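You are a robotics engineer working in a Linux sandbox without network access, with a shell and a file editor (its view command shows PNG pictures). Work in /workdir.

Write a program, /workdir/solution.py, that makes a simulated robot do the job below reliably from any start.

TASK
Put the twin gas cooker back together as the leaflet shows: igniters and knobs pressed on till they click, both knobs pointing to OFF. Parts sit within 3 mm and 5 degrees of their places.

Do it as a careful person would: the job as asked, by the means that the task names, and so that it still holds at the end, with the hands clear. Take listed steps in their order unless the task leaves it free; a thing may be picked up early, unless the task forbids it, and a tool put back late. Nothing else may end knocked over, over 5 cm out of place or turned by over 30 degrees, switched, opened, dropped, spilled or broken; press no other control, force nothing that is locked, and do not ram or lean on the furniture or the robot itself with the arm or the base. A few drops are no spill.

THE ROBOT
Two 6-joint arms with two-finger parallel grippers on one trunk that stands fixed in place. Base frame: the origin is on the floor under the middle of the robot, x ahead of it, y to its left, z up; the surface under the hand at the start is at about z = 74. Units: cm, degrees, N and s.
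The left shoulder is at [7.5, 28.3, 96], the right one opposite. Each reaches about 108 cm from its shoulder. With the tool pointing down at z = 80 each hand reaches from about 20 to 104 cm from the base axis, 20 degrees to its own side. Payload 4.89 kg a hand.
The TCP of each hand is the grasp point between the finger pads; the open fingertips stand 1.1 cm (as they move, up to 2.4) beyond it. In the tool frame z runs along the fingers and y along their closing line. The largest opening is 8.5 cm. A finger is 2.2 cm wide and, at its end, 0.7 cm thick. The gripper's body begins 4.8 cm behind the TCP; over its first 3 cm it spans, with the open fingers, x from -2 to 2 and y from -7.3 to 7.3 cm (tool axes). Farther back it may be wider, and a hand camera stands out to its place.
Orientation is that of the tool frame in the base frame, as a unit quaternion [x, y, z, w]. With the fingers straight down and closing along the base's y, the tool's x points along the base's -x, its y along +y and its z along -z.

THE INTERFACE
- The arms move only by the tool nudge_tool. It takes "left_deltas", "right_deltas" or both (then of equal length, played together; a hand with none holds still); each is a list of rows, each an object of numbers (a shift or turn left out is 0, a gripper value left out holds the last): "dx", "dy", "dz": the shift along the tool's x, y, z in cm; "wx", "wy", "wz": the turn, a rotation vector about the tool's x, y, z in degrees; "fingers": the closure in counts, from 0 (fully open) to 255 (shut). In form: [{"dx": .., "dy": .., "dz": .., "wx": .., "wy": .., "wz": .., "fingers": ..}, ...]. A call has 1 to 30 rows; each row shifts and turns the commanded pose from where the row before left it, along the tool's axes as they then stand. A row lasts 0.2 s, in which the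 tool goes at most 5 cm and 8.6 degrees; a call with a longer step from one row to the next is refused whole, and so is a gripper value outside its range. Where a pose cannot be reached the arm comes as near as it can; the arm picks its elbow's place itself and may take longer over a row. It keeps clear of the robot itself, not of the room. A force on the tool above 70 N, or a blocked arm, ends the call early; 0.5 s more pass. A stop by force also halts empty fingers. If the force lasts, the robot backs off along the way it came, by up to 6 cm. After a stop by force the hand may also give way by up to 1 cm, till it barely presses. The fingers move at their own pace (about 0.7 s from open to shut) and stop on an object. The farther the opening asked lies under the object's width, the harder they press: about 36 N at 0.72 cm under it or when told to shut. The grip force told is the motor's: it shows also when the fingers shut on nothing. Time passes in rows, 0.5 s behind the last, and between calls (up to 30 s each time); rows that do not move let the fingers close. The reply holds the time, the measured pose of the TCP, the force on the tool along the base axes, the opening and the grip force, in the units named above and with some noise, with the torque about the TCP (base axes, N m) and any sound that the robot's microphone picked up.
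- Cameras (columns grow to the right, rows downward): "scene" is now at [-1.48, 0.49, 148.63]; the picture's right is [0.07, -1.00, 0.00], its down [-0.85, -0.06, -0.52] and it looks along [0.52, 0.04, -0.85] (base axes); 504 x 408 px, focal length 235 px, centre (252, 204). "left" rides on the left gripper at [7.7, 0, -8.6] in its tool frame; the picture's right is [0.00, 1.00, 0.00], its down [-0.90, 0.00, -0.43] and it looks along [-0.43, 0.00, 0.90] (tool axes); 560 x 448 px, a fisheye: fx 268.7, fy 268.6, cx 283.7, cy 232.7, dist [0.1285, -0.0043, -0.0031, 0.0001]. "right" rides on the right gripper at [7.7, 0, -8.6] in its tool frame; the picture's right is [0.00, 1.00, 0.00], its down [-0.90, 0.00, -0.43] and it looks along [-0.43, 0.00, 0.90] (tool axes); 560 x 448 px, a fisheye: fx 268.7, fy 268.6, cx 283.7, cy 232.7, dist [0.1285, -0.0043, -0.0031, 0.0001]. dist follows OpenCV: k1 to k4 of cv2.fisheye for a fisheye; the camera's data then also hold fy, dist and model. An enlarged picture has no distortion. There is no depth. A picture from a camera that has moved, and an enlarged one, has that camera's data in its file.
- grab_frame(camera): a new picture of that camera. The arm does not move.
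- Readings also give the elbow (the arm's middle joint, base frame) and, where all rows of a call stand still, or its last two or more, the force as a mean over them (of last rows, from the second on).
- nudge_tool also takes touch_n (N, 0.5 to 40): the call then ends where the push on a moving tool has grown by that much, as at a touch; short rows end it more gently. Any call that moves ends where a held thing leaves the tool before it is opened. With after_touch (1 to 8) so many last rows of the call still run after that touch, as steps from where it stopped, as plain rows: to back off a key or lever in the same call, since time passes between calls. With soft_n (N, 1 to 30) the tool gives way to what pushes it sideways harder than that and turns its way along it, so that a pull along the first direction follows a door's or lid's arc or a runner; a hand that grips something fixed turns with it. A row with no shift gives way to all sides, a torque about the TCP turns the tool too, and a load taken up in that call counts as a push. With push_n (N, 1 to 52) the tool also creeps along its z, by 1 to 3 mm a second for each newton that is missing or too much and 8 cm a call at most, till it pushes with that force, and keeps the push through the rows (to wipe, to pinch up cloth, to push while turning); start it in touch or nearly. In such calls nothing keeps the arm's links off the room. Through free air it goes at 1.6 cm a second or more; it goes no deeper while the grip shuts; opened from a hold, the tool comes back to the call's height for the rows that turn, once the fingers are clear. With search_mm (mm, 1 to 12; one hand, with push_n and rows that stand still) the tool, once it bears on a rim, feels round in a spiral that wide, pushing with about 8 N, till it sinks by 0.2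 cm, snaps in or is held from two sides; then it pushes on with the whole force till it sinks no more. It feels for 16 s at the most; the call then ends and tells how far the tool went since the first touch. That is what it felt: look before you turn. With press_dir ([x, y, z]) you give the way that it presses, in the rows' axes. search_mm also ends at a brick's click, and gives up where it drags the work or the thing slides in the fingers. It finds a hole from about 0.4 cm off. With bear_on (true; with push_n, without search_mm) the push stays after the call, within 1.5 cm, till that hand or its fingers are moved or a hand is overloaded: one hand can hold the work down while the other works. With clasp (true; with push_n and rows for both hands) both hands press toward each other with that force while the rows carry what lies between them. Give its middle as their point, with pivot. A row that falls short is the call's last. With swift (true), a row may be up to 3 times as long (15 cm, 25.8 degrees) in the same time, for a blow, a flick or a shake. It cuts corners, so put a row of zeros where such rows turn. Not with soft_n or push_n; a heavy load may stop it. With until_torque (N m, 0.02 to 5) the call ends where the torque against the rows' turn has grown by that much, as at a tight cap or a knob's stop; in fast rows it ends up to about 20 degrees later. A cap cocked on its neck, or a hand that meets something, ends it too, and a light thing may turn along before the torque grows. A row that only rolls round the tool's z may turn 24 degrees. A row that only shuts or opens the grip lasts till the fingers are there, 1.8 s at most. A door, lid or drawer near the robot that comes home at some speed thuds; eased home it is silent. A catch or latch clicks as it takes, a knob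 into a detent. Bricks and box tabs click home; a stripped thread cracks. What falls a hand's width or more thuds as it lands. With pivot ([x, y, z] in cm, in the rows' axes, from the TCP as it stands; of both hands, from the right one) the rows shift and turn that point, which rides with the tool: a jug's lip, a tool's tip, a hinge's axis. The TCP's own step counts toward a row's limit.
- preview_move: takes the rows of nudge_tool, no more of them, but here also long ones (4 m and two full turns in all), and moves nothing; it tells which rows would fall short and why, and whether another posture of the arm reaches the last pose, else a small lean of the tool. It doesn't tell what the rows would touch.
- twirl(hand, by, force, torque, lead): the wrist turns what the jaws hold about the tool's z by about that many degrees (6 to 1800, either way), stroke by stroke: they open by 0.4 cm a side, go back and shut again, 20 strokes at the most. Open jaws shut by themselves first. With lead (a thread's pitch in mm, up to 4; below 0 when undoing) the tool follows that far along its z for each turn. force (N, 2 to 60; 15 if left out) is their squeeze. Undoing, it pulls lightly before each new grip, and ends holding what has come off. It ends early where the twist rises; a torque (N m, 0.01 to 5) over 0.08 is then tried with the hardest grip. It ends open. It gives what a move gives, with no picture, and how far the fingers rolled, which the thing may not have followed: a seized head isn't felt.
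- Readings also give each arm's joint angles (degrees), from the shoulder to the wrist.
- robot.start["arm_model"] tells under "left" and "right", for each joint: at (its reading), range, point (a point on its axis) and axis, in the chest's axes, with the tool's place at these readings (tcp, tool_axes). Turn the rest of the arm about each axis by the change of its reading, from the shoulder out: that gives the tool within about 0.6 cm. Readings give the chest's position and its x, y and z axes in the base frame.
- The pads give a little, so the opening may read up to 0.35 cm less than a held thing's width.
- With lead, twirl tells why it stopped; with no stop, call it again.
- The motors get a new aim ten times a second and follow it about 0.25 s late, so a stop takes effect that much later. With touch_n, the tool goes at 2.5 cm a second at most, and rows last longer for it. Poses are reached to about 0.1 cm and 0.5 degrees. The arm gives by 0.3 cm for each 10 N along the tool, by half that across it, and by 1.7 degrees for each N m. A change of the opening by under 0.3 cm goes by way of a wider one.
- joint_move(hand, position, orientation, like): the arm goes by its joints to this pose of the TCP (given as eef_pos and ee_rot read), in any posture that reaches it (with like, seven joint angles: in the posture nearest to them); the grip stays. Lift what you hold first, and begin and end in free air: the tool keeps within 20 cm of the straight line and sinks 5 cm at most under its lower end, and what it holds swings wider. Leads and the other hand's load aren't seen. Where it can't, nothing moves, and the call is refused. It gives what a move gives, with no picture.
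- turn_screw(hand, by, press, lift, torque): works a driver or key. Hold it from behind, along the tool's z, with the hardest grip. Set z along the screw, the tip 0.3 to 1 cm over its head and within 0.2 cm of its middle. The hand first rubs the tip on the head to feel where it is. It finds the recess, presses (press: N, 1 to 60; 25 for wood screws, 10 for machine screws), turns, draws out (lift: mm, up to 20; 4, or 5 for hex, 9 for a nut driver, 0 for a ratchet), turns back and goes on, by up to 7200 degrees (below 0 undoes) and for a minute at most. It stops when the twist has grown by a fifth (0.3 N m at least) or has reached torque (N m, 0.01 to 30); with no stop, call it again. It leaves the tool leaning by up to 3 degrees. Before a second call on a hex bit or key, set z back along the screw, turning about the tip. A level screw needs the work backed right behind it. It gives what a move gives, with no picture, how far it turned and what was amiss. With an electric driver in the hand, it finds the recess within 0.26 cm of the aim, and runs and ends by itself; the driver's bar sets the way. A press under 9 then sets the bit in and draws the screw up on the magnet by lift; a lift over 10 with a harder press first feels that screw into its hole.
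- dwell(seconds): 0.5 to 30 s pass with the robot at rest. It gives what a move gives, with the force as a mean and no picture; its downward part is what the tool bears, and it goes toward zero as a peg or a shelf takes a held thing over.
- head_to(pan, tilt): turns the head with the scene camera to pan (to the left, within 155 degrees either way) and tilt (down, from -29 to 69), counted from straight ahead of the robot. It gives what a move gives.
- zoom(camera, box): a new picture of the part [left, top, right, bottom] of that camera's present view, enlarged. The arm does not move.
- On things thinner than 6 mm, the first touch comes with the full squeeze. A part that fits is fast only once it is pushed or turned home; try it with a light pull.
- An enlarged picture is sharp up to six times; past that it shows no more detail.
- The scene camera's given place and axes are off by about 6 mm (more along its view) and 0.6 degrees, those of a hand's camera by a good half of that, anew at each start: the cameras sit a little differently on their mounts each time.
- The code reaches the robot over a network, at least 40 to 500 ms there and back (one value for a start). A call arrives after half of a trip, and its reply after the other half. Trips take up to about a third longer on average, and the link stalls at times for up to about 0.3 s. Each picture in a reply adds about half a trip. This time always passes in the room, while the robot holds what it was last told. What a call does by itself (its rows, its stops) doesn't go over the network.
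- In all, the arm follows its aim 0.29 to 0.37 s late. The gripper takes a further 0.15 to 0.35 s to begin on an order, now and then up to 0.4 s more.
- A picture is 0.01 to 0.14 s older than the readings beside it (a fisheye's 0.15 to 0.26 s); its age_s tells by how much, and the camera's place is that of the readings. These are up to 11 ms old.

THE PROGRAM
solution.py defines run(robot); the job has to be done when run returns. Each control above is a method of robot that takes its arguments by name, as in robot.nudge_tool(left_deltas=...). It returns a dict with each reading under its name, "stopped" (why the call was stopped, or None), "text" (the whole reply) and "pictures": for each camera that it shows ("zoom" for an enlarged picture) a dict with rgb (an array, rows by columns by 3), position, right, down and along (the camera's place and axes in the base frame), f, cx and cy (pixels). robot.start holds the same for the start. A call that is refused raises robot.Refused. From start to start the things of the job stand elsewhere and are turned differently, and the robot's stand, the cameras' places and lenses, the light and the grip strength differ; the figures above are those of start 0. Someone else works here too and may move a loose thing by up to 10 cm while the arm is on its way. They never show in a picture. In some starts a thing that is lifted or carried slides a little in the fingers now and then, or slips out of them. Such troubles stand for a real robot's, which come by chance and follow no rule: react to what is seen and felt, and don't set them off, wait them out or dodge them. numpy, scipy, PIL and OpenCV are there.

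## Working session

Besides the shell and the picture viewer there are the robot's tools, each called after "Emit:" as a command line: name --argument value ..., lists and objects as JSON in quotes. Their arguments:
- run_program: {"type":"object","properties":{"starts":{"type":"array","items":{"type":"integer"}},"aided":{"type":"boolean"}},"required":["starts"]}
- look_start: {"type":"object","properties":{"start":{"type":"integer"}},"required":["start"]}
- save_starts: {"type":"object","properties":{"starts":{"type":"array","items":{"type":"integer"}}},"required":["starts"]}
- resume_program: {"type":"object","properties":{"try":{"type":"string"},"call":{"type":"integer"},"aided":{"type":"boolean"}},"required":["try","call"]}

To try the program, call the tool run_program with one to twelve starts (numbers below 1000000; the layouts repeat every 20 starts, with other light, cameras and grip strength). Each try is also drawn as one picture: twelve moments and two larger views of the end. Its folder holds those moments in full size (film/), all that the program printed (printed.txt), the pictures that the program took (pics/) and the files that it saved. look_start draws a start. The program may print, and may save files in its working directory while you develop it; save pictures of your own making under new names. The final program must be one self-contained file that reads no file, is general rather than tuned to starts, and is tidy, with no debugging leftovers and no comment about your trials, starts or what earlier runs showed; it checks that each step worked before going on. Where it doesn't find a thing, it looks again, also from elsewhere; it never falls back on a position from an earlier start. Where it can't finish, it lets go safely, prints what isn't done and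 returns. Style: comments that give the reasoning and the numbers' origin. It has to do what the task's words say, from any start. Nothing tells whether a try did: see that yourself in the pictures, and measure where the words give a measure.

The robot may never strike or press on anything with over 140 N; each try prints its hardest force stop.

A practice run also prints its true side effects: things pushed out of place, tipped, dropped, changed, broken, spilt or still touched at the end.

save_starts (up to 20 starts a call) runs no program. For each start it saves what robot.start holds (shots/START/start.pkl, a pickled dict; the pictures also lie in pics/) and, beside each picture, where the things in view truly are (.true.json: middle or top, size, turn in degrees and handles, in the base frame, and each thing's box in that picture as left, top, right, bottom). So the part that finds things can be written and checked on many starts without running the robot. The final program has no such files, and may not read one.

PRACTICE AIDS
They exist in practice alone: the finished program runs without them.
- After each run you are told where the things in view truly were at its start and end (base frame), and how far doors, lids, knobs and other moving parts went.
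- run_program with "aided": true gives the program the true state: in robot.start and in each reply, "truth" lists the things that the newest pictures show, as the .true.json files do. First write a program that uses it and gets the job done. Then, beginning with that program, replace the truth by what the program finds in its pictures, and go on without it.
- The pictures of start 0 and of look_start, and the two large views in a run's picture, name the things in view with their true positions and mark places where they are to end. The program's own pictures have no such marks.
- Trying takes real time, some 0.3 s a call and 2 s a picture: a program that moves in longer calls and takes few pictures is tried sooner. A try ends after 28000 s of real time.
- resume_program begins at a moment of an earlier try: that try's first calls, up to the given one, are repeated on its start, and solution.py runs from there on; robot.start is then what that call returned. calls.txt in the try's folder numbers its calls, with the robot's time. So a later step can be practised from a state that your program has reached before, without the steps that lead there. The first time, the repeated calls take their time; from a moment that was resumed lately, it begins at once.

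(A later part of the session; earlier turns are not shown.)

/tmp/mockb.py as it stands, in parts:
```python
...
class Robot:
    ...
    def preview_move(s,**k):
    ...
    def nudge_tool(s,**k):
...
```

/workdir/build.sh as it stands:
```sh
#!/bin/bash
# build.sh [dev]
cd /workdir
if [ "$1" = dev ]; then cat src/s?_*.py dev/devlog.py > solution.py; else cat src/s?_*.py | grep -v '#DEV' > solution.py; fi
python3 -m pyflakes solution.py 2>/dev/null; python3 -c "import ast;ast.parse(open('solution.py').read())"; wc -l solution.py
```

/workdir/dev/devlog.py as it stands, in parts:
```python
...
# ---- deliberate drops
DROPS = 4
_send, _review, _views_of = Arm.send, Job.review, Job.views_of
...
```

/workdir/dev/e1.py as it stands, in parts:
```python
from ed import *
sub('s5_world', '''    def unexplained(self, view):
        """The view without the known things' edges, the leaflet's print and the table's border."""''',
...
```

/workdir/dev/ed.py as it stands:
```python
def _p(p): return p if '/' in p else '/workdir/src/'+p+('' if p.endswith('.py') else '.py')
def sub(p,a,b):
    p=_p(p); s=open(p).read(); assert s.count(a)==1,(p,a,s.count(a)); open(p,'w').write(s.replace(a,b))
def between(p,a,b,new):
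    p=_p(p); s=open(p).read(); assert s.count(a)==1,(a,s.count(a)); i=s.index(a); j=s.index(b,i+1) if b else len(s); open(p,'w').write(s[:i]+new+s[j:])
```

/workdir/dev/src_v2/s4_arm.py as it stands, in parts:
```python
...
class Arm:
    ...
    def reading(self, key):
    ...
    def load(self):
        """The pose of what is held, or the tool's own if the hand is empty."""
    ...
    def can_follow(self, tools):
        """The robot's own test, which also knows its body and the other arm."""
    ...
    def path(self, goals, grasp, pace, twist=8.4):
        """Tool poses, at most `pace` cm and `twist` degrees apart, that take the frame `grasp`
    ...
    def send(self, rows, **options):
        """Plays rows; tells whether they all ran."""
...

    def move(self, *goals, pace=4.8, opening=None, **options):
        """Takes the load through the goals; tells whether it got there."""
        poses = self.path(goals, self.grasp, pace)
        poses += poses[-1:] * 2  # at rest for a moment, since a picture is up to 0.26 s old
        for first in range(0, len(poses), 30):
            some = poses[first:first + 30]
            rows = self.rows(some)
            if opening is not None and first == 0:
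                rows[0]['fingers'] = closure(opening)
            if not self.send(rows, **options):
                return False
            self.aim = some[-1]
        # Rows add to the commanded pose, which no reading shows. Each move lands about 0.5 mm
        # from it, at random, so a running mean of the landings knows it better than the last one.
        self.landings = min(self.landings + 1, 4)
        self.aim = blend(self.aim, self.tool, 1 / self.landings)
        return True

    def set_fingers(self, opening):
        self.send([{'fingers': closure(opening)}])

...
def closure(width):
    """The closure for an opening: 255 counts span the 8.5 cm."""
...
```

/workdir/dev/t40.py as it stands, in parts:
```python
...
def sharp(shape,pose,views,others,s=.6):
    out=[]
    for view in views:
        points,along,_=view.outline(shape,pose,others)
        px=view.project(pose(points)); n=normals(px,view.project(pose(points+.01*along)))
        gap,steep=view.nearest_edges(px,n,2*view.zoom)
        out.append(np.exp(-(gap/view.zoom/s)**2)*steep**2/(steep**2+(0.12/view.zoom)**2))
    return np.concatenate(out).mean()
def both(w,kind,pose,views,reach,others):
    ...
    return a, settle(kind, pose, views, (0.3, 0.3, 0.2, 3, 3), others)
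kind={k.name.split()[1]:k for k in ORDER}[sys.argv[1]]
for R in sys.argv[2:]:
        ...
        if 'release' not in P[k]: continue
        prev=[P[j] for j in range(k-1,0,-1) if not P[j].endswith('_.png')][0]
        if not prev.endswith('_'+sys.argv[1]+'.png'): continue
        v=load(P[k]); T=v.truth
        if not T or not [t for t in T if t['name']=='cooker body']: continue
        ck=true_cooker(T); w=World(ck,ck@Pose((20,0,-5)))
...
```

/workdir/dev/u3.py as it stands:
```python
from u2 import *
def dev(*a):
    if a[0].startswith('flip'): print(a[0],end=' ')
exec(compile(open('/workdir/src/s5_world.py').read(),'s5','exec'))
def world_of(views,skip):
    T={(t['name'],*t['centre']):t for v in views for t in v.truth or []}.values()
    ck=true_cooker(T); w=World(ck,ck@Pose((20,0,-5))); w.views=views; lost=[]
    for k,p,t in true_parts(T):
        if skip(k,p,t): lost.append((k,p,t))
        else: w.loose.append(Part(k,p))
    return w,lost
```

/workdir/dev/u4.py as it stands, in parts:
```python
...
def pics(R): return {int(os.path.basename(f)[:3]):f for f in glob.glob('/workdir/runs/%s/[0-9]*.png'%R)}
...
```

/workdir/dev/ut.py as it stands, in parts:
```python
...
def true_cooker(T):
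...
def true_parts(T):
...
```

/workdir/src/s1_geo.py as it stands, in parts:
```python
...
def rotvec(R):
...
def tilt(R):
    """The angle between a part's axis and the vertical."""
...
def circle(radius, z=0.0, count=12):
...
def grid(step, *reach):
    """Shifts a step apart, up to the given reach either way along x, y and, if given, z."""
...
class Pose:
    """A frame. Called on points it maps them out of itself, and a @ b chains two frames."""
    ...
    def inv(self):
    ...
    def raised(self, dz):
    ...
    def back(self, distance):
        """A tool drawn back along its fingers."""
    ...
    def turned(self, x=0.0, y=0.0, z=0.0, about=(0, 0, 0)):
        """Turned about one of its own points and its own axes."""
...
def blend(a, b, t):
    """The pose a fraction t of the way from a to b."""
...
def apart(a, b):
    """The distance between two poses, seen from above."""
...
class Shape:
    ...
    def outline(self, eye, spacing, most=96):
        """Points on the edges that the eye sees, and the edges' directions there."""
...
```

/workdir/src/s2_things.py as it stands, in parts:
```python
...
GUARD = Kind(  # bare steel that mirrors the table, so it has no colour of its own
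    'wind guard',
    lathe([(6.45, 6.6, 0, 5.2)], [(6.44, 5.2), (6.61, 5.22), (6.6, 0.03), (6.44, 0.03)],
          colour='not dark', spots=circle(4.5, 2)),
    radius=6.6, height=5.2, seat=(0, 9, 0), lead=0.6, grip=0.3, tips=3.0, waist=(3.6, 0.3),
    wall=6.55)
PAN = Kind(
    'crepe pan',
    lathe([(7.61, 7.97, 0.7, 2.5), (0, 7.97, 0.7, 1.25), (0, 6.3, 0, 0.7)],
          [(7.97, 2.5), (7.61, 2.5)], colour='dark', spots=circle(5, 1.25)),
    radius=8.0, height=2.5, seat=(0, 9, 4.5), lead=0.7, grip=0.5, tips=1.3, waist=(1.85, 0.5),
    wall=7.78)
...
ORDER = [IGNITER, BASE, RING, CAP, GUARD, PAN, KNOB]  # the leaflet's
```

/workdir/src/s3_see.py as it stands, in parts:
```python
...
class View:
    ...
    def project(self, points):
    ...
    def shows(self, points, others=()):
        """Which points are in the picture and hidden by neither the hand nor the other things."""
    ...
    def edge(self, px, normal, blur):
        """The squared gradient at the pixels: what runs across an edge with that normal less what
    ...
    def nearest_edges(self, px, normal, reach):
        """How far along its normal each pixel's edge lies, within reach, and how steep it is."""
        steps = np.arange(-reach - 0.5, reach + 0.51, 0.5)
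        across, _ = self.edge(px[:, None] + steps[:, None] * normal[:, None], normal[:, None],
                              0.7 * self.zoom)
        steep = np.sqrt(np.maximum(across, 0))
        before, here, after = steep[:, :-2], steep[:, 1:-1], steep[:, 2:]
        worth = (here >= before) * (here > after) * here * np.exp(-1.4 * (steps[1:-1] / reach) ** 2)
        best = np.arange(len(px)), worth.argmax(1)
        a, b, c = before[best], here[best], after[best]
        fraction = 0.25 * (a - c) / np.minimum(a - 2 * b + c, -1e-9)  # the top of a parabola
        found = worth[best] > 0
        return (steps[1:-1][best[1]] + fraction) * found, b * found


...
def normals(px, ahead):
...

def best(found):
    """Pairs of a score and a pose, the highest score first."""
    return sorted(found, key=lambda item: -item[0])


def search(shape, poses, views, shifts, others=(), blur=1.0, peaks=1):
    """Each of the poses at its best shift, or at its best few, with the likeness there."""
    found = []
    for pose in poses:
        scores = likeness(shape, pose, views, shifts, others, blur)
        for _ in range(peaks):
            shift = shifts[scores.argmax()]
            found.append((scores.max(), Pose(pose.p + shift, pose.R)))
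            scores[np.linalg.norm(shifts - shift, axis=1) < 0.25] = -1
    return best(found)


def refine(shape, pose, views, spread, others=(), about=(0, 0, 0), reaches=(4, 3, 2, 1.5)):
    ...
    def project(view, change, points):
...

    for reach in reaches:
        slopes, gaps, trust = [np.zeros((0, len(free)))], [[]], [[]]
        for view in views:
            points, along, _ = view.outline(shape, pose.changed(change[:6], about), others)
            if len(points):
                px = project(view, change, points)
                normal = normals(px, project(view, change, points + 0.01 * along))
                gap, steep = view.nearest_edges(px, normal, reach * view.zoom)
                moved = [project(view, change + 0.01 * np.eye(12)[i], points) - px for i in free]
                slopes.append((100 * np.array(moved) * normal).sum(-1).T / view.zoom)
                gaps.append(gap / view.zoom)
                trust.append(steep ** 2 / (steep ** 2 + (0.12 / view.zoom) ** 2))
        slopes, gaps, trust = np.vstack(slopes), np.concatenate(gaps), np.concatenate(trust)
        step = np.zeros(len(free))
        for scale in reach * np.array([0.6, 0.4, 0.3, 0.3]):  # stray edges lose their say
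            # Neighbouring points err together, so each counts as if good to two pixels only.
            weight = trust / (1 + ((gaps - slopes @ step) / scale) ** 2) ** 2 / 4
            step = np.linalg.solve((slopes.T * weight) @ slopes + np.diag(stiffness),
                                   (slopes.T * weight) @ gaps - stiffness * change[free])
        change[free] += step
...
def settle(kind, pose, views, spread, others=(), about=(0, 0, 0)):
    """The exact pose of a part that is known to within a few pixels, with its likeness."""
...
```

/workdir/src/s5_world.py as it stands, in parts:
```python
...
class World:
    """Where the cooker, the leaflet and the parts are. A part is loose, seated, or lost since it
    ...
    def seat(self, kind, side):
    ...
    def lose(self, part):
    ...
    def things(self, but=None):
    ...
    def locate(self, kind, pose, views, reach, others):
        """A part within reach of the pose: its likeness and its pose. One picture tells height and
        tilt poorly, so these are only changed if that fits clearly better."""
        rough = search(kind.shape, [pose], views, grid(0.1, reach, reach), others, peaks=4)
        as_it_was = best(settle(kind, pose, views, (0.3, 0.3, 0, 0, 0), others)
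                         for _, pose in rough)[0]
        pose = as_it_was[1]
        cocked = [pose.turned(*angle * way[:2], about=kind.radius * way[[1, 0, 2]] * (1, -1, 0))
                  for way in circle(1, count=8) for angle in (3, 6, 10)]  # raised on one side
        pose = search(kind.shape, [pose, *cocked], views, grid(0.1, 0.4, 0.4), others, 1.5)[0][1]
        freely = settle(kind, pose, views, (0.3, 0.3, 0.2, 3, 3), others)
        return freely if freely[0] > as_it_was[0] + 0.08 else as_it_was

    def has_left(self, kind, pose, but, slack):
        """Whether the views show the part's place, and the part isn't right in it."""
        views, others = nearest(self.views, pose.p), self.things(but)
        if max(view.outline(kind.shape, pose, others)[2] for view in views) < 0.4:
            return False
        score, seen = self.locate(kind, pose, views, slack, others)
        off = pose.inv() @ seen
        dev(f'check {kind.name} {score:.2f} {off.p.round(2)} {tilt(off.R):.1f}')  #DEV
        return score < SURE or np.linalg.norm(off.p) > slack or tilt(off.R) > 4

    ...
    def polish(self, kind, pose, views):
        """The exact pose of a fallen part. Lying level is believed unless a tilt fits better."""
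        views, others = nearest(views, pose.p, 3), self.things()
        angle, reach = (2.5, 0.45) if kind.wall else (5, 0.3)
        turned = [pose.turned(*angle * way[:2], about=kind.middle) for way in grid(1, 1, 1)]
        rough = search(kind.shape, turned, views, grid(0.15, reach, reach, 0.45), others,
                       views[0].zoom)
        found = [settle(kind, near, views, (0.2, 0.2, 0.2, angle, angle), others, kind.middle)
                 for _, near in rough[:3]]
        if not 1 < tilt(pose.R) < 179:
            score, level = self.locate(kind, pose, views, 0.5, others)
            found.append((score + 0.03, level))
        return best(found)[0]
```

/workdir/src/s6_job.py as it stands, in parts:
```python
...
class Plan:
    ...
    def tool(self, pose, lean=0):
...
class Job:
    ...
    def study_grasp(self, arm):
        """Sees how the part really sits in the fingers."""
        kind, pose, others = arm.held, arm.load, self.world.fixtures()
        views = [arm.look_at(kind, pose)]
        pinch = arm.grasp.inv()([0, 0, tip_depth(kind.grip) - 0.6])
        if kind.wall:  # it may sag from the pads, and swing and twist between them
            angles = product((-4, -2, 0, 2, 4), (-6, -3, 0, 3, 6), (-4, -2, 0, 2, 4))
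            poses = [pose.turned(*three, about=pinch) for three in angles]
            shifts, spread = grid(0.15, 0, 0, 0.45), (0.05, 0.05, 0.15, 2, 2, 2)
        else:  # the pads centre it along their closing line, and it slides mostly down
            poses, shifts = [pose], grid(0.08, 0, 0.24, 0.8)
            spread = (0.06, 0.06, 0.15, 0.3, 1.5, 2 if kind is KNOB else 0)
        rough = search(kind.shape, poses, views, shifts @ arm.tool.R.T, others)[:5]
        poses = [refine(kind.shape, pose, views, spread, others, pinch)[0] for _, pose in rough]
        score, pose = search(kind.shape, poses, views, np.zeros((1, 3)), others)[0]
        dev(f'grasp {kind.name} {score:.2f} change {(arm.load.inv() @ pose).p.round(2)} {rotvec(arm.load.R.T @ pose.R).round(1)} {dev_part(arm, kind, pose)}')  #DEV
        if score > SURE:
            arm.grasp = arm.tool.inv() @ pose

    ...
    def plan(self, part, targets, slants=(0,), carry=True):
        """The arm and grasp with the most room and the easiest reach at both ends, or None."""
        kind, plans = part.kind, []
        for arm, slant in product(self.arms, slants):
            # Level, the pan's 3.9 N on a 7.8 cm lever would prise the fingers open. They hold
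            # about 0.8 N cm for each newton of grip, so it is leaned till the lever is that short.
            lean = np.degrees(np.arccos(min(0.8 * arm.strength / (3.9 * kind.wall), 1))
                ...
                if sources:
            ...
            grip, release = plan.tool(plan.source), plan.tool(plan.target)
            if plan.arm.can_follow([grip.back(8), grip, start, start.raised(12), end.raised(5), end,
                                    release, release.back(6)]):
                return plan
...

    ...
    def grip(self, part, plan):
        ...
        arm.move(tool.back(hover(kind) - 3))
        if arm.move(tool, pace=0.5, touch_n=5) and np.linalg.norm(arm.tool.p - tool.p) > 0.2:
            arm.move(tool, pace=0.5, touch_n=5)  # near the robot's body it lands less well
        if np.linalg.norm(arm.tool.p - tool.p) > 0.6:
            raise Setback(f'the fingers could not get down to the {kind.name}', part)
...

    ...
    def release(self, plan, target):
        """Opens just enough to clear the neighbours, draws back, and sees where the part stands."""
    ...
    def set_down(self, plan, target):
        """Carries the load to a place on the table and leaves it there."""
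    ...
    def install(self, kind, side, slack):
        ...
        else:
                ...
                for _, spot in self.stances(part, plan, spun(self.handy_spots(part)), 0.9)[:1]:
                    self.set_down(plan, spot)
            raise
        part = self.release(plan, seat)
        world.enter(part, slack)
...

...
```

```bash
cd /workdir/dev; sed -i "s/for j in range(k-1,0,-1) if not P\[j\].endswith('_.png')\]\[0\]/for j in range(k-1,0,-1) if not P[j].endswith('_.png')]+['']; prev=prev[0]/" t40.py; python3 t40.py pan $(cd ../runs; ls -d 022_* 021_*) > /tmp/a.txt & python3 t40.py guard $(cd ../runs; ls -d 022_* 021_*) > /tmp/b.txt; wait; cat /tmp/a.txt; echo; cat /tmp/b.txt
```

```text
505 120 true tilt 0 z 84.7 | level 0.95 0.51 [ 0.06 -0.02  0.  ] | free 0.95 0.68 [ 0.07 -0.1  -0.08] 0.1
505 126 true tilt 0 z 84.7 | level 0.95 0.74 [-0.02  0.09  0.  ] | free 0.94 0.78 [-0.02  0.08 -0.01] 0.2
508 128 true tilt 0 z 84.7 | level 0.93 0.64 [ 0.11 -0.02  0.  ] | free 0.93 0.68 [ 0.11 -0.02  0.  ] 0.3
508 134 true tilt 0 z 84.7 | level 0.95 0.64 [-0.19 -0.05  0.  ] | free 0.95 0.68 [-0.19 -0.07 -0.01] 0.3
514 105 true tilt 0 z 84.7 | level 0.96 0.67 [0.14 0.05 0.  ] | free 0.96 0.78 [0.15 0.05 0.03] 0.2
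514 111 true tilt 0 z 84.7 | level 0.98 0.74 [ 0.04 -0.02  0.  ] | free 0.98 0.77 [ 0.04 -0.03 -0.01] 0.3
521 94 true tilt 0 z 84.7 | level 0.97 0.65 [0.06 0.07 0.  ] | free 0.97 0.80 [0.07 0.07 0.03] 0.2
521 100 true tilt 0 z 84.7 | level 0.95 0.66 [ 0.17 -0.03  0.  ] | free 0.94 0.68 [ 0.17 -0.03 -0.  ] 0.2
600 71 true tilt 0 z 84.7 | level 0.93 0.67 [-0.13  0.18  0.  ] | free 0.93 0.73 [-0.12  0.19  0.01] 0.3
600 77 true tilt 0 z 84.7 | level 0.96 0.71 [ 0.11 -0.13  0.  ] | free 0.96 0.75 [ 0.11 -0.14 -0.  ] 0.3
601 66 true tilt 0 z 84.7 | level 0.98 0.74 [0.01 0.02 0.  ] | free 0.98 0.78 [ 0.02  0.04 -0.  ] 0.2
601 72 true tilt 0 z 84.7 | level 0.96 0.69 [ 0.07 -0.03  0.  ] | free 0.95 0.74 [ 0.08 -0.03  0.  ] 0.3
602 112 true tilt 0 z 84.7 | level 0.96 0.58 [-0.14 -0.    0.  ] | free 0.96 0.76 [-0.12  0.    0.04] 0.3
602 118 true tilt 0 z 84.7 | level 0.98 0.69 [-0.11 -0.05  0.  ] | free 0.97 0.73 [-0.11 -0.06 -0.01] 0.3
603 74 true tilt 0 z 84.7 | level 0.98 0.70 [-0.05  0.01  0.  ] | free 0.98 0.70 [-0.05  0.01 -0.02] 0.1
603 89 true tilt 0 z 84.7 | level 0.98 0.70 [-0.03  0.03  0.  ] | free 0.97 0.74 [-0.02  0.02 -0.01] 0.3
604 73 true tilt 0 z 84.7 | level 0.97 0.65 [ 0.1 -0.   0. ] | free 0.97 0.67 [ 0.1   0.02 -0.02] 0.3
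604 79 true tilt 0 z 84.7 | level 0.95 0.65 [-0.06 -0.09  0.  ] | free 0.94 0.67 [-0.05 -0.11 -0.01] 0.3
605 74 true tilt 0 z 84.7 | level 0.99 0.76 [0.03 0.08 0.  ] | free 0.99 0.78 [ 0.03  0.09 -0.01] 0.2
605 89 true tilt 0 z 84.7 | level 0.97 0.69 [-0.13 -0.02  0.  ] | free 0.96 0.78 [-0.12 -0.03  0.02] 0.3
606 74 true tilt 0 z 84.7 | level 0.97 0.71 [0.1 0.  0. ] | free 0.97 0.75 [ 0.11  0.01 -0.  ] 0.3
606 80 true tilt 0 z 84.7 | level 0.93 0.78 [-0.14 -0.03  0.  ] | free 0.94 0.82 [-0.14 -0.04  0.  ] 0.2
607 71 true tilt 3 z 85.2 | level 0.89 0.35 [ 0.41 -0.19  0.  ] | free 0.93 0.52 [ 0.06 -0.08  0.02] 2.0
607 85 true tilt 0 z 84.7 | level 0.95 0.67 [-0.03  0.    0.  ] | free 0.94 0.76 [-0.02 -0.01  0.01] 0.4
608 68 true tilt 0 z 84.7 | level 0.98 0.68 [ 0.07 -0.02  0.  ] | free 0.98 0.78 [ 0.08 -0.02  0.02] 0.3
608 74 true tilt 0 z 84.7 | level 0.96 0.72 [-0.06 -0.03  0.  ] | free 0.95 0.74 [-0.06 -0.04 -0.01] 0.2
609 66 true tilt 0 z 84.7 | level 0.95 0.69 [-0.02 -0.01  0.  ] | free 0.95 0.72 [-0.02 -0.01  0.01] 0.1
609 72 true tilt 0 z 84.7 | level 0.97 0.64 [ 0.09 -0.07  0.  ] | free 0.96 0.69 [ 0.1  -0.07  0.01] 0.3
610 74 true tilt 0 z 84.7 | level 0.97 0.76 [-0.02  0.19  0.  ] | free 0.97 0.78 [-0.01  0.2   0.  ] 0.2
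610 80 true tilt 0 z 84.7 | level 0.98 0.69 [0.08 0.11 0.  ] | free 0.98 0.74 [ 0.08  0.1  -0.01] 0.3
611 118 true tilt 0 z 84.7 | level 0.98 0.71 [ 0.01 -0.09  0.  ] | free 0.97 0.75 [-0.   -0.06 -0.04] 0.3
611 127 true tilt 0 z 84.7 | level 0.97 0.71 [ 0.1  -0.14  0.  ] | free 0.96 0.73 [ 0.1  -0.14 -0.02] 0.1

505 63 true tilt 0 z 81.6 | level 0.90 0.49 [-0.03  0.01  0.  ] | free 0.90 0.50 [-0.    0.    0.01] 0.3
505 88 true tilt 0 z 81.6 | level 0.86 0.29 [0.09 0.17 0.  ] | free 0.84 0.52 [-0.01  0.09  0.03] 0.6
505 93 true tilt 0 z 81.6 | level 0.88 0.30 [0.05 0.23 0.  ] | free 0.85 0.41 [0.05 0.02 0.  ] 1.7
508 117 true tilt 0 z 81.6 | level 0.87 0.45 [-0.03  0.01  0.  ] | free 0.85 0.39 [-0.01  0.07 -0.05] 1.9
508 122 true tilt 0 z 81.6 | level 0.87 0.45 [-0.05 -0.    0.  ] | free 0.87 0.48 [ 0.01 -0.    0.04] 2.0
514 74 true tilt 0 z 81.6 | level 0.90 0.43 [ 0.06 -0.03  0.  ] | free 0.90 0.42 [ 0.06 -0.   -0.02] 1.6
514 96 true tilt 0 z 81.6 | level 0.88 0.50 [-0.07 -0.08  0.  ] | free 0.88 0.46 [-0.02 -0.09  0.01] 1.9Traceback (most recent call last):
  File "/workdir/dev/t40.py", line 33, in <module>
    print(R[-3:],k,'true tilt %d z %.1f'%(t['tilt'],t['centre'][2]),'| level %.2f %.2f'%(a[0],sharp(kind.shape,a[1],[v],w.things())),(S@a[1]).p,'| free %.2f %.2f'%(b[0],sharp(kind.shape,b[1],[v],w.things())),(S@b[1]).p,'%.1f'%tilt(b[1].R),flush=True)
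                                                                                              ~~~~~^^^^^^^^^^^^^^^^^^^^^^^^^^^^^^^^
  File "/workdir/dev/t40.py", line 7, in sharp
    gap,steep=view.nearest_edges(px,n,2*view.zoom)
              ~~~~~~~~~~~~~~~~~~^^^^^^^^^^^^^^^^^^
  File "s3_see", line 123, in nearest_edges
  File "s3_see", line 116, in edge
  File "s3_see", line 139, in sample
cv2.error: OpenCV(4.12.0) /io/opencv/modules/imgproc/src/imgwarp.cpp:1703: error: (-215:Assertion failed) !_map1.empty() in function 'remap'
```

```bash
cd /workdir/dev; cat > t41.py <<'EOF'
exec(open('t40.py').read().split("kind={k.name")[0].replace("        px=view.project","        if len(points)==0: continue\n        px=view.project"))
R='022_start607'; P=pics(R); kind=PAN
print([os.path.basename(P[k]) for k in range(70,100) if k in P])
for ks in ([71],[72],[77,78,79],[74,76]):
    vs=[load(P[k]) for k in ks]; T=[t for v in vs for t in v.truth]; ck=true_cooker(T); w=World(ck,ck@Pose((20,0,-5))); w.seated=[(GUARD,1),(GUARD,-1)]
    others=w.things(); seat=w.seat(PAN,-1); S=seat.inv()
    a,b=both(w,kind,seat,vs,.8,others)
    print(ks,'level %.2f %.2f'%(a[0],sharp(kind.shape,a[1],vs,others)),(S@a[1]).p)
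    pose=a[1]
    cocked = [pose.turned(*angle * way[:2], about=kind.radius * way[[1, 0, 2]] * (1, -1, 0)) for way in circle(1, count=8) for angle in (3, 6, 10)]
    for sc,p in search(kind.shape, [pose, *cocked], vs, grid(0.1, 0.4, 0.4), others, 1.5)[:5]:
        s,q=settle(kind, p, vs, (0.3, 0.3, 0.2, 3, 3), others)
        print('   start %.2f'%sc,(S@p).p,rotvec((S@p).R),'-> %.2f %.2f'%(s,sharp(kind.shape,q,vs,others)),(S@q).p,rotvec((S@q).R))
EOF
python3 t41.py
```

```text
['070_insert_pan.png', '071_release_.png', '072_approach_.png', '073_look_round_.png', '074_look_round_.png', '075_look_round_.png', '076_look_round_.png', '077_views_of_.png', '078_views_of_.png', '079_views_of_.png', '080_approach_.png', '081_grip_.png', '082_study_grasp_pan.png', '083_study_grasp_pan.png', '084_insert_pan.png', '085_release_.png', '086_approach_.png', '087_study_grasp_knob.png', '088_insert_knob.png', '089_release_.png', '090_approach_.png', '091_study_grasp_knob.png', '092_insert_knob.png', '093_release_.png', '094_look_round_.png', '095_look_round_.png', '096_look_round_.png', '097_look_round_.png', '098_views_of_.png', '099_views_of_.png']
[71] level 0.89 0.35 [ 0.41 -0.19  0.  ]
   start 0.96 [ 0.21 -0.09  0.  ] [0. 0. 0.] -> 0.93 0.52 [ 0.06 -0.08  0.02] [-1.84  0.78  0.  ]
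   start 0.96 [ 0.01 -0.38  0.42] [-3.  0.  0.] -> 0.97 0.67 [-0.09 -0.4   0.42] [-3.11  1.28 -0.03]
   start 0.94 [ 0.01 -0.39  0.42] [-2.12  2.12  0.  ] -> 0.97 0.67 [-0.09 -0.4   0.42] [-3.08  1.33  0.03]
   start 0.93 [ 0.12 -0.59  0.42] [0. 3. 0.] -> 0.87 0.29 [ 0.11 -0.6   0.45] [ 0.38  2.63 -0.01]
   start 0.92 [-0.   -0.59  0.42] [-2.12 -2.12  0.  ] -> 0.88 0.29 [-0.12 -0.53  0.44] [-1.17 -0.43 -0.01]
[72] level 0.91 0.39 [-0.07 -0.25  0.  ]
   start 0.96 [-0.16 -0.54  0.42] [-2.12  2.12  0.  ] -> 0.95 0.71 [-0.08 -0.41  0.45] [-3.12  1.13  0.04]
   start 0.96 [ 0.03 -0.35  0.  ] [0. 0. 0.] -> 0.94 0.49 [-0.03 -0.24  0.08] [-1.14  0.86  0.  ]
   start 0.95 [-0.07 -0.44  0.42] [-3.  0.  0.] -> 0.95 0.71 [-0.08 -0.41  0.45] [-3.18  1.03 -0.03]
   start 0.93 [-0.16 -0.45  0.42] [0. 3. 0.] -> 0.96 0.71 [-0.08 -0.41  0.44] [-3.01  1.19  0.08]
   start 0.91 [-0.04 -0.52  0.84] [-4.24  4.24  0.  ] -> 0.85 0.38 [ 0.02 -0.52  0.81] [-5.2   3.75  0.05]
[77, 78, 79] level 0.96 0.37 [-0.02 -0.28  0.  ]
   start 0.98 [-0.01 -0.47  0.42] [-2.12  2.12  0.  ] -> 0.98 0.64 [-0.08 -0.44  0.44] [-3.44  0.98  0.05]
   start 0.98 [-0.22 -0.57  0.42] [-3.  0.  0.] -> 0.97 0.64 [-0.09 -0.44  0.44] [-3.46  0.91 -0.02]
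   start 0.98 [-0.02 -0.38  0.  ] [0. 0. 0.] -> 0.98 0.63 [-0.08 -0.43  0.42] [-3.35  0.82  0.  ]
   start 0.98 [-0.11 -0.48  0.42] [0. 3. 0.] -> 0.98 0.64 [-0.09 -0.44  0.44] [-3.37  1.01  0.09]
   start 0.97 [-0.11 -0.48  0.42] [2.12 2.12 0.  ] -> 0.97 0.63 [-0.09 -0.43  0.44] [-3.29  0.98  0.08]
[74, 76] level 0.85 0.21 [ 0.21 -0.64  0.  ]
   start 0.91 [-0.18 -0.44  0.42] [-2.12  2.12  0.  ] -> 0.92 0.61 [-0.1  -0.43  0.42] [-3.3   1.26  0.04]
   start 0.90 [ 0.11 -0.43  0.42] [-3.  0.  0.] -> 0.92 0.60 [-0.09 -0.44  0.42] [-3.32  1.13 -0.03]
   start 0.89 [-0.19 -0.24  0.  ] [0. 0. 0.] -> 0.77 0.29 [-0.01 -0.23 -0.17] [0.9  0.37 0.  ]
   start 0.89 [-0.1  -0.44  0.42] [-2.12 -2.12  0.  ] -> 0.84 0.33 [-0.15 -0.47  0.42] [-3.06 -1.33 -0.03]
   start 0.87 [-0.08 -0.34  0.42] [0. 3. 0.] -> 0.92 0.58 [-0.08 -0.43  0.44] [-3.23  0.94  0.08]
```

```bash
cd /workdir/dev; cp -r ../src src_v3; cat > e2.py <<'EOF'
from ed import *
sub('s3_see', '''def best(found):''', '''def exactness(shape, pose, views, others=()):
    """The share of the outline that lies right on an edge. Likeness is much the same for fits a
    pixel or two apart, such as on a wall's inner and outer rim; this tells them apart."""
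    hits = [[0]]
    for view in views:
        points, along, _ = view.outline(shape, pose, others)
        if len(points):
            px = view.project(pose(points))
            normal = normals(px, view.project(pose(points + 0.01 * along)))
            gap, trust = view.nearest_edges(px, normal, 2)
            hits.append(trust * np.exp(-(gap / 0.6) ** 2))
    return np.concatenate(hits).mean()


def best(found):''')
sub('s3_see', '''        """How far along its normal each pixel's edge lies, within reach, and how steep it is."""
        steps =''', '''        """How far along its normal each pixel's edge lies, within reach, and how far that edge is
        to be trusted. Both reach and distance are in pixels of a plain picture's sharpness."""
        reach = reach * self.zoom
        steps =''')
sub('s3_see', '''        return (steps[1:-1][best[1]] + fraction) * found, b * found''',
'''        trust = b ** 2 / (b ** 2 + (0.12 / self.zoom) ** 2)  # fainter edges may be grain
        return (steps[1:-1][best[1]] + fraction) / self.zoom * found, trust * found''')
sub('s3_see', "gap, steep = view.nearest_edges(px, normal, reach * view.zoom)", "gap, sure = view.nearest_edges(px, normal, reach)")
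sub('s3_see', "gaps.append(gap / view.zoom)", "gaps.append(gap)")
sub('s3_see', "trust.append(steep ** 2 / (steep ** 2 + (0.12 / view.zoom) ** 2))", "trust.append(sure)")
EOF
python3 e2.py
cat > t42.py <<'EOF'
from u4 import *
def fits(kind,pose,views,reach,others):
    ex=lambda f:(f[0],exactness(kind.shape,f[1],views,others),f[1])
    rough = search(kind.shape, [pose], views, grid(0.1, reach, reach), others, peaks=4)
    L=[ex(settle(kind, p, views, (0.3, 0.3, 0, 0, 0), others)) for _, p in rough]
    pose=max(L,key=lambda f:f[0]+.5*f[1])[2]
    cocked = [pose.turned(*angle * way[:2], about=kind.radius * way[[1, 0, 2]] * (1, -1, 0)) for way in circle(1, count=8) for angle in (3, 6, 10)]
    F=[ex(settle(kind, p, views, (0.3, 0.3, 0.2, 3, 3), others)) for _,p in search(kind.shape, [pose, *cocked], views, grid(0.1, 0.4, 0.4), others, 1.5)[:3]]
    return L,F
out=[]
for R in sys.argv[2:]:
    P=pics(R)
    for k in sorted(P):
        if 'release' not in P[k]: continue
        prev=([P[j] for j in range(k-1,0,-1) if not P[j].endswith('_.png')]+[''])[0]
        kinds=[kk for kk in ORDER if prev.endswith('_'+kk.name.split()[1]+'.png')]
        if not kinds: continue
        kind=kinds[0]; v=load(P[k]); T=v.truth
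        if not T or not [t for t in T if t['name']=='cooker body']: continue
        ck=true_cooker(T); w=World(ck,ck@Pose((20,0,-5)))
        ts=[(p,t) for kk,p,t in true_parts(T) if kk is kind]
        if not ts: continue
        p,t=min(ts,key=lambda a:apart(a[0],v.tool)); side=min((1,-1),key=lambda s:apart(w.seat(kind,s),p))
        if apart(w.seat(kind,side),p)>1: continue
        w.seated=[(kk,s) for kk in ORDER[:ORDER.index(kind)] for s in (1,-1)]+[(kind,-1)]*(side==1)
        L,F=fits(kind,w.seat(kind,side),[v],.8,w.things()); S=w.seat(kind,side).inv()
        pack=lambda fs:[(f[0],f[1],f[2](kind.middle)-t['centre'],tilt(f[2].R),(S@f[2]).p) for f in fs]
        out.append((R,k,kind.name,t['tilt'],pack(L),pack(F)))
pickle.dump(out,open(sys.argv[1],'wb'))
EOF
time (python3 t42.py /tmp/a.pkl $(cd ../runs; ls -d 022_start60[0-5]) & python3 t42.py /tmp/b.pkl $(cd ../runs; ls -d 022_start60[6-9] 022_start61*); wait)
cat > t43.py <<'EOF'
import pickle,numpy as np
np.set_printoptions(precision=2,suppress=True,linewidth=200)
D=pickle.load(open('/tmp/a.pkl','rb'))+pickle.load(open('/tmp/b.pkl','rb'))
for name in dict.fromkeys(d[2] for d in D):
    ds=[d for d in D if d[2]==name and d[3]==0]; m=lambda f:f[0]+.5*f[1]
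    old=[max(d[4],key=lambda f:f[0]) for d in ds]; new=[max(d[4],key=m) for d in ds]; fr=[max(d[5],key=m) for d in ds]
    e=lambda fs:np.array([np.hypot(*f[2][:2]) for f in fs])
    g=np.array([m(b)-m(a) for a,b in zip(new,fr)])
    print(name,len(ds),'old err %.3f max %.2f | new %.3f max %.2f | free %.3f max %.2f tilt max %.1f | exact %.2f | gain'%(e(old).mean(),e(old).max(),e(new).mean(),e(new).max(),e(fr).mean(),e(fr).max(),max(f[3] for f in fr),np.mean([f[1] for f in new])),np.sort(g)[-4:],[round(fr[i][3],1) for i in np.argsort(g)[-4:]])
EOF
python3 t43.py
```

```text
spark igniter 24 old err 0.033 max 0.07 | new 0.033 max 0.07 | free 0.047 max 0.08 tilt max 3.8 | exact 0.50 | gain [0.04 0.05 0.07 0.1 ] [np.float64(0.9), np.float64(0.6), np.float64(0.8), np.float64(1.4)]
burner base 24 old err 0.047 max 0.08 | new 0.047 max 0.08 | free 0.051 max 0.11 tilt max 0.8 | exact 0.68 | gain [0.02 0.02 0.02 0.02] [np.float64(0.4), np.float64(0.3), np.float64(0.4), np.float64(0.4)]
flame ring 24 old err 0.043 max 0.09 | new 0.043 max 0.09 | free 0.045 max 0.09 tilt max 0.5 | exact 0.71 | gain [0.02 0.03 0.04 0.06] [np.float64(0.4), np.float64(0.5), np.float64(0.3), np.float64(0.5)]
burner cap 24 old err 0.043 max 0.08 | new 0.043 max 0.08 | free 0.044 max 0.11 tilt max 1.0 | exact 0.62 | gain [0.07 0.08 0.08 0.09] [np.float64(0.5), np.float64(1.0), np.float64(0.3), np.float64(0.4)]
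wind guard 25 old err 0.065 max 0.19 | new 0.048 max 0.09 | free 0.049 max 0.09 tilt max 2.0 | exact 0.47 | gain [0.03 0.03 0.04 0.04] [np.float64(0.6), np.float64(0.2), np.float64(1.0), np.float64(2.0)]
crepe pan 23 old err 0.044 max 0.10 | new 0.044 max 0.10 | free 0.043 max 0.09 tilt max 0.4 | exact 0.69 | gain [0.03 0.04 0.05 0.09] [np.float64(0.3), np.float64(0.4), np.float64(0.3), np.float64(0.3)]
gas knob 24 old err 0.036 max 0.11 | new 0.036 max 0.11 | free 0.044 max 0.11 tilt max 3.7 | exact 0.62 | gain [0.02 0.03 0.04 0.05] [np.float64(0.4), np.float64(0.2), np.float64(3.7), np.float64(0.2)]
real	0m34.804s
user	1m5.663s
sys	0m1.155s
```

```bash
cd /workdir/dev; cat > e3.py <<'EOF'
from ed import *
sub('s3_see', '''def search(shape, poses,''', '''def finest(shape, fits, views, others, lead=0.0):
    """Of close fits, each a likeness and a pose, the most exact; the first may be given a lead."""
    merits = [score + exactness(shape, pose, views, others) / 2 for score, pose in fits]
    merits[0] += lead
    return fits[np.argmax(merits)]


def search(shape, poses,''')
between('s5_world', '''        as_it_was = best(settle(kind, pose, views, (0.3, 0.3, 0, 0, 0), others)''', '''    def has_left(''',
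'''        fits = [settle(kind, pose, views, (0.3, 0.3, 0, 0, 0), others) for _, pose in rough]
        score, pose = finest(kind.shape, fits, views, others)
        cocked = [pose.turned(*angle * way[:2], about=kind.radius * way[[1, 0, 2]] * (1, -1, 0))
                  for way in circle(1, count=8) for angle in (3, 6, 10)]  # raised on one side
        rough = search(kind.shape, [pose, *cocked], views, grid(0.1, 0.4, 0.4), others, 1.5)[:3]
        fits = [settle(kind, pose, views, (0.3, 0.3, 0.2, 3, 3), others) for _, pose in rough]
        # The freedom alone gains up to 0.1; a pan cocked by 3 degrees gains 0.15 to 0.3.
        return finest(kind.shape, [(score, pose), *fits], views, others, lead=0.12)

''')
sub('s5_world', '''        found = [settle(kind, near, views, (0.2, 0.2, 0.2, angle, angle), others, kind.middle)
                 for _, near in rough[:3]]
        if not 1 < tilt(pose.R) < 179:
            score, level = self.locate(kind, pose, views, 0.5, others)
            found.append((score + 0.03, level))
        return best(found)[0]''', '''        fits = [settle(kind, near, views, (0.2, 0.2, 0.2, angle, angle), others, kind.middle)
                for _, near in rough[:3]]
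        level = [] if 1 < tilt(pose.R) < 179 else [self.locate(kind, pose, views, 0.5, others)]
        return finest(kind.shape, level + fits, views, others, lead=0.07 * len(level))''')
sub('s6_job', '''        score, pose = search(kind.shape, poses, views, np.zeros((1, 3)), others)[0]
''', '''        fits = search(kind.shape, poses, views, np.zeros((1, 3)), others)
        score, pose = finest(kind.shape, fits, views, others)
''')
between('s4_arm', '''    def move(self, *goals''', '''    def set_fingers''', '''    def play(self, goals, pace, opening, **options):
        """Sends the rows that lead through the goals; tells whether they all ran."""
        poses = self.path(goals, self.grasp, pace)
        poses += poses[-1:] * 2  # at rest for a moment, since a picture is up to 0.26 s old
        for first in range(0, len(poses), 30):
            some = poses[first:first + 30]
            rows = self.rows(some)
            if opening is not None and first == 0:
                rows[0]['fingers'] = closure(opening)
            if not self.send(rows, **options):
                return False
            self.aim = some[-1]
        return True

    def move(self, *goals, pace=4.8, opening=None, **options):
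        """Takes the load through the goals; tells whether it got there."""
        for goals in (goals, goals[-1:]):
            if not self.play(goals, pace, opening, **options):
                return False
            miss = self.aim.inv() @ self.tool
            if np.linalg.norm(miss.p) < 0.4 and np.linalg.norm(rotvec(miss.R)) < 2:
                # Rows add to the commanded pose, which no reading shows. Each move lands about
                # 0.5 mm from it, at random, so a running mean of the landings knows it best.
                self.landings = min(self.landings + 1, 4)
                self.aim = blend(self.aim, self.tool, 1 / self.landings)
                return True
            # Near the other arm a row may fall short unreported, and the next ones go on from there.
            dev(f'MISS {miss.p.round(2)} {rotvec(miss.R).round(1)} F {self.reading("contact_force")}', True)  #DEV
            self.aim, self.landings = self.tool, 1
        return False

''')
sub('s6_job', '''            if plan.arm.can_follow([grip.back(8), grip, start, start.raised(12), end.raised(5), end,
                                    release, release.back(6)]):''', '''            # The test lets a long row fall a little short, so both ends are tried a little deeper.
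            if plan.arm.can_follow([grip.back(8), grip.back(-1), start, start.raised(12),
                                    end.raised(5), end, release.back(-1), release.back(6)]):''')
sub('s6_job', '''        if arm.move(tool, pace=0.5, touch_n=5) and np.linalg.norm(arm.tool.p - tool.p) > 0.2:
            arm.move(tool, pace=0.5, touch_n=5)  # near the robot's body it lands less well
''', '''        arm.move(tool, pace=0.5, touch_n=5)
''')
sub('s6_job', '''                    self.set_down(plan, spot)
            raise''', '''                    self.set_down(plan, spot)
                    world.lose(world.loose[-1])  # to be looked at anew: it may be the wrong way up
            raise''')
EOF
python3 e3.py; cd ..; grep -h -c "" /dev/null; for f in runs/022_*/log.txt; do awk '/grip\/move/{n++; if(n==3) print FILENAME": "$0} !/grip\/move/{n=0}' $f; done | cut -c1-170
```

```text
0
runs/022_start604/log.txt:     grip/move l t 183.3 [43.42, 39.33, 77.76] y15 t0.3 F [0.7, 0.0, -0.1] T [0.0, -0.04, 0.02] w 3.0 {'touch_n': 5}  
runs/022_start604/log.txt:     grip/move r t 223.3 [59.72, -7.96, 76.63] y90 t0.4 F [-0.1, 0.0, -0.2] T [0.02, 0.0, -0.01] w 6.78 {'touch_n': 5}  
runs/022_start604/log.txt:     grip/move l t 664.1 [64.66, 66.85, 77.76] y30 t0.1 F [0.7, 0.2, 0.6] T [-0.01, 0.0, 0.02] w 2.06 {'touch_n': 5}  
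runs/022_start605/log.txt:     grip/move r t 131.5 [44.06, 11.41, 77.83] y30 t0.3 F [0.1, 0.1, 0.2] T [-0.02, -0.02, 0.0] w 2.93 {'touch_n': 5}  
runs/022_start607/log.txt:     grip/move r t 215.4 [55.94, -14.46, 76.44] y60 t0.1 F [-0.8, 1.2, 0.3] T [0.01, 0.0, -0.04] w 6.8 {'touch_n': 5}  
runs/022_start607/log.txt:     grip/move l t 527.1 [29.8, -38.11, 78.21] y-60 t0.2 F [0.0, 0.2, 0.8] T [-0.03, 0.03, 0.01] w 2.07 {'touch_n': 5}  
runs/022_start609/log.txt:     grip/move r t 1086.9 [32.09, 15.95, 77.83] y45 t0.0 F [-0.4, 0.1, 1.1] T [0.02, -0.01, -0.04] w 2.61 {'touch_n': 5}  
runs/022_start610/log.txt:     grip/move r t 192.6 [53.49, -27.61, 76.69] y0 t0.3 F [0.2, 0.3, 0.7] T [0.04, -0.03, -0.01] w 6.8 {'touch_n': 5}  
```

```bash
cd /workdir/dev; cat > e4.py <<'EOF'
from ed import *
sub('s6_job', '''        arm.move(tool, pace=0.5, touch_n=5)
        if np.linalg.norm(arm.tool.p - tool.p) > 0.6:''', '''        if arm.move(tool, pace=0.5, touch_n=5) and np.linalg.norm(arm.tool.p - tool.p) > 0.2:
            arm.move(tool, pace=0.5, touch_n=5)  # a second landing is more exact
        if np.linalg.norm(arm.tool.p - tool.p) > 0.6:''')
EOF
python3 e4.py; cd ..; cat > solution.py <<'EOF'
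def run(robot):
    print(robot.start['left_eef_pos'])
    robot.nudge_tool(left_deltas=[{'dz': -1.0}] * 3 + [{'dz': 0.0}] * 3)
    for d in (3.2, 3.4, 3.6, 4.0, 4.5):
        print(d, robot.preview_move(left_deltas=[{'dz': d}])['text'][:110])
    for d in (3.2, 3.4, 3.6, 4.0, 4.5):
        print('long', d, robot.preview_move(left_deltas=[{'dz': -5}, {'dz': 5 + d}, {'dz': -5}])['text'][:110])
EOF
```

```text
(no output)
```

Emit:
resume_program --try "022_start607" --call 290 --aided true

```text
start 607: the program ran to its end; ended at 530 s after 11 calls; force stops 0; side effects: none; picture: runs/025_start607/film.png
truly, at the start (base frame, cm): cooker body middle [47.2, 9.9, 77.2], turned -90.0 degrees; burner base middle [43.8, 33.1, 75.2], turned 4.0 degrees; flame ring middle [27.6, 34.3, 74.8], turned -24.0 degrees; burner cap middle [52.8, 33.6, 74.6], turned 103.0 degrees; wind guard middle [35.5, 50.9, 76.6], turned -68.0 degrees; crepe pan middle [56.7, 52.1, 75.2], turned 12.0 degrees; burner base middle [56.0, -14.5, 75.2], turned -63.0 degrees; flame ring middle [26.3, -16.5, 74.8], turned 157.0 degrees; burner cap middle [37.3, -17.8, 74.6], turned -74.0 degrees; wind guard middle [57.6, -29.9, 76.6], turned 25.0 degrees; crepe pan middle [36.5, -34.2, 75.2], turned 174.0 degrees; spark igniter middle [44.7, 39.5, 75.5], turned -24.0 degrees; gas knob middle [30.0, 10.5, 75.3], turned -96.0 degrees; spark igniter middle [30.4, 19.8, 75.5], turned 135.0 degrees; gas knob middle [27.6, -9.6, 75.3], turned -5.0 degrees; leaflet middle [72.0, 12.7, 87.3], turned -90.0 degrees
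truly, at the end (base frame, cm): cooker body middle [47.2, 9.9, 77.2], turned -90.0 degrees; burner base middle [49.1, 18.8, 80.2], turned -116.0 degrees; burner cap middle [49.1, 18.9, 82.5], turned -1.0 degrees; wind guard middle [49.1, 18.8, 81.6], turned -145.0 degrees; crepe pan middle [56.7, 52.1, 75.2], turned 12.0 degrees; burner base middle [49.2, 0.9, 80.2], turned -78.0 degrees; flame ring middle [49.3, 0.8, 81.6], turned -172.0 degrees; burner cap middle [49.3, 0.8, 82.5], turned -59.0 degrees; wind guard middle [49.1, 0.8, 81.6], turned 70.0 degrees; crepe pan middle [36.5, -34.2, 75.2], turned 174.0 degrees; gas knob middle [30.0, 10.5, 75.3], turned -96.0 degrees; gas knob middle [27.6, -9.6, 75.3], turned -5.0 degrees; water pan middle [52.0, -84.5, 78.2], turned -87.0 degrees; bottle plate middle [37.5, -84.0, 75.7], turned -94.0 degrees
[29.79, -38.11, 78.23]
3.2 every row is in reach
3.4 left hand would fall short: row 1 (row 1: the arm would meet the other arm; short by 0.4 cm and 0.0 degrees; n
3.6 left hand would fall short: row 1 (row 1: the arm would meet the other arm; short by 0.7 cm and 0.0 degrees; n
4.0 left hand would fall short: row 1 (row 1: the arm would meet the other arm; short by 1.1 cm and 0.0 degrees; n
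4.5 left hand would fall short: row 1 (row 1: the arm would meet the other arm; short by 1.5 cm and 0.0 degrees; n
long 3.2 every row is in reach
long 3.4 left hand would fall short: row 2 (row 2: the arm would meet the other arm; short by 0.5 cm and 0.0 degrees; a
long 3.6 left hand would fall short: row 2 (row 2: the arm would meet the other arm; short by 0.7 cm and 0.0 degrees; a
long 4.0 left hand would fall short: row 2 (row 2: the arm would meet the other arm; short by 1.0 cm and 0.0 degrees; a
long 4.5 left hand would fall short: row 2 (row 2: the arm would meet the other arm; short by 1.5 cm and 0.0 degrees; a
```

```bash
cd /workdir; ./build.sh; sed -n 275,288p runs/022_start607/calls.txt
```

```text
1685 solution.py
275 496.1 s nudge_tool
276 502.7 s nudge_tool
277 502.9 s grab_frame
278 503.9 s grab_frame
279 505.7 s nudge_tool
280 507.8 s nudge_tool
281 509.6 s nudge_tool
282 511.1 s nudge_tool
283 513.2 s nudge_tool
284 514.9 s nudge_tool
285 515.1 s grab_frame
286 516.0 s preview_move
287 521.3 s nudge_tool
288 521.5 s grab_frame
```

```bash
cd /workdir/dev; cat > e5.py <<'EOF'
from ed import *
sub('s6_job', "# The test lets a long row fall a little short, so both ends are tried a little deeper.", "# The test lets a row fall 0.3 cm short, so both ends are tried a little deeper.")
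EOF
python3 e5.py; cd ..; ./build.sh dev; sed -i 's/^DROPS = 4/DROPS = 0/' solution.py; cd dev; (time timeout 550 python3 -u mock.py 7) 2>&1 | tail -12
```

```text
1785 solution.py
grip [22, 22]
COOKER MOVED 0.23
The cooker is together.
calls 212 sim 370 real 117 left events []
WRONG gas knob [-11.5    9.06   0.21] 0.45260235455199804

real	1m56.945s
user	2m28.601s
sys	0m3.533s
```

```bash
cd /workdir/dev; grep -n -B3 -A6 "COOKER MOVED" log.txt 2>/dev/null | cut -c1-160 || ls; cd ../runs; cat 022_*/log.txt | grep "^cooker" | awk '{d=$4-$2; if (d>0.04 || $2<0.6) print}' | sort | head -70
```

```text
cooker 0.06 -> 0.06 shift 0.70
cooker 0.08 -> 0.04 shift 4.00
cooker 0.11 -> 0.03 shift 5.14
cooker 0.15 -> 0.00 shift 11.89
cooker 0.15 -> 0.03 shift 6.88
cooker 0.18 -> 0.03 shift 6.89
cooker 0.18 -> 0.17 shift 0.19
cooker 0.18 -> 0.18 shift 0.89
cooker 0.18 -> 0.18 shift 0.91
cooker 0.20 -> 0.07 shift 4.71
cooker 0.20 -> 0.19 shift 0.14
cooker 0.20 -> 0.20 shift 0.04
cooker 0.20 -> 0.20 shift 0.86
cooker 0.21 -> 0.00 shift 10.12
cooker 0.21 -> 0.08 shift 4.12
cooker 0.21 -> 0.24 shift 4.27
cooker 0.21 -> 0.24 shift 4.59
cooker 0.22 -> 0.03 shift 4.00
cooker 0.22 -> 0.04 shift 7.13
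cooker 0.22 -> 0.21 shift 0.90
cooker 0.24 -> 0.02 shift 5.93
cooker 0.24 -> 0.04 shift 5.15
cooker 0.26 -> 0.04 shift 5.26
cooker 0.32 -> 0.30 shift 0.20
cooker 0.51 -> 0.52 shift 0.06
cooker 0.52 -> 0.53 shift 0.19
cooker 0.56 -> 0.54 shift 0.16
cooker 0.73 -> 0.77 shift 0.08
cooker 0.74 -> 0.78 shift 0.04
cooker 0.75 -> 0.81 shift 0.11
cooker 0.82 -> 0.87 shift 0.03
cooker 0.85 -> 0.90 shift 0.05
cooker 0.88 -> 0.94 shift 0.08
```

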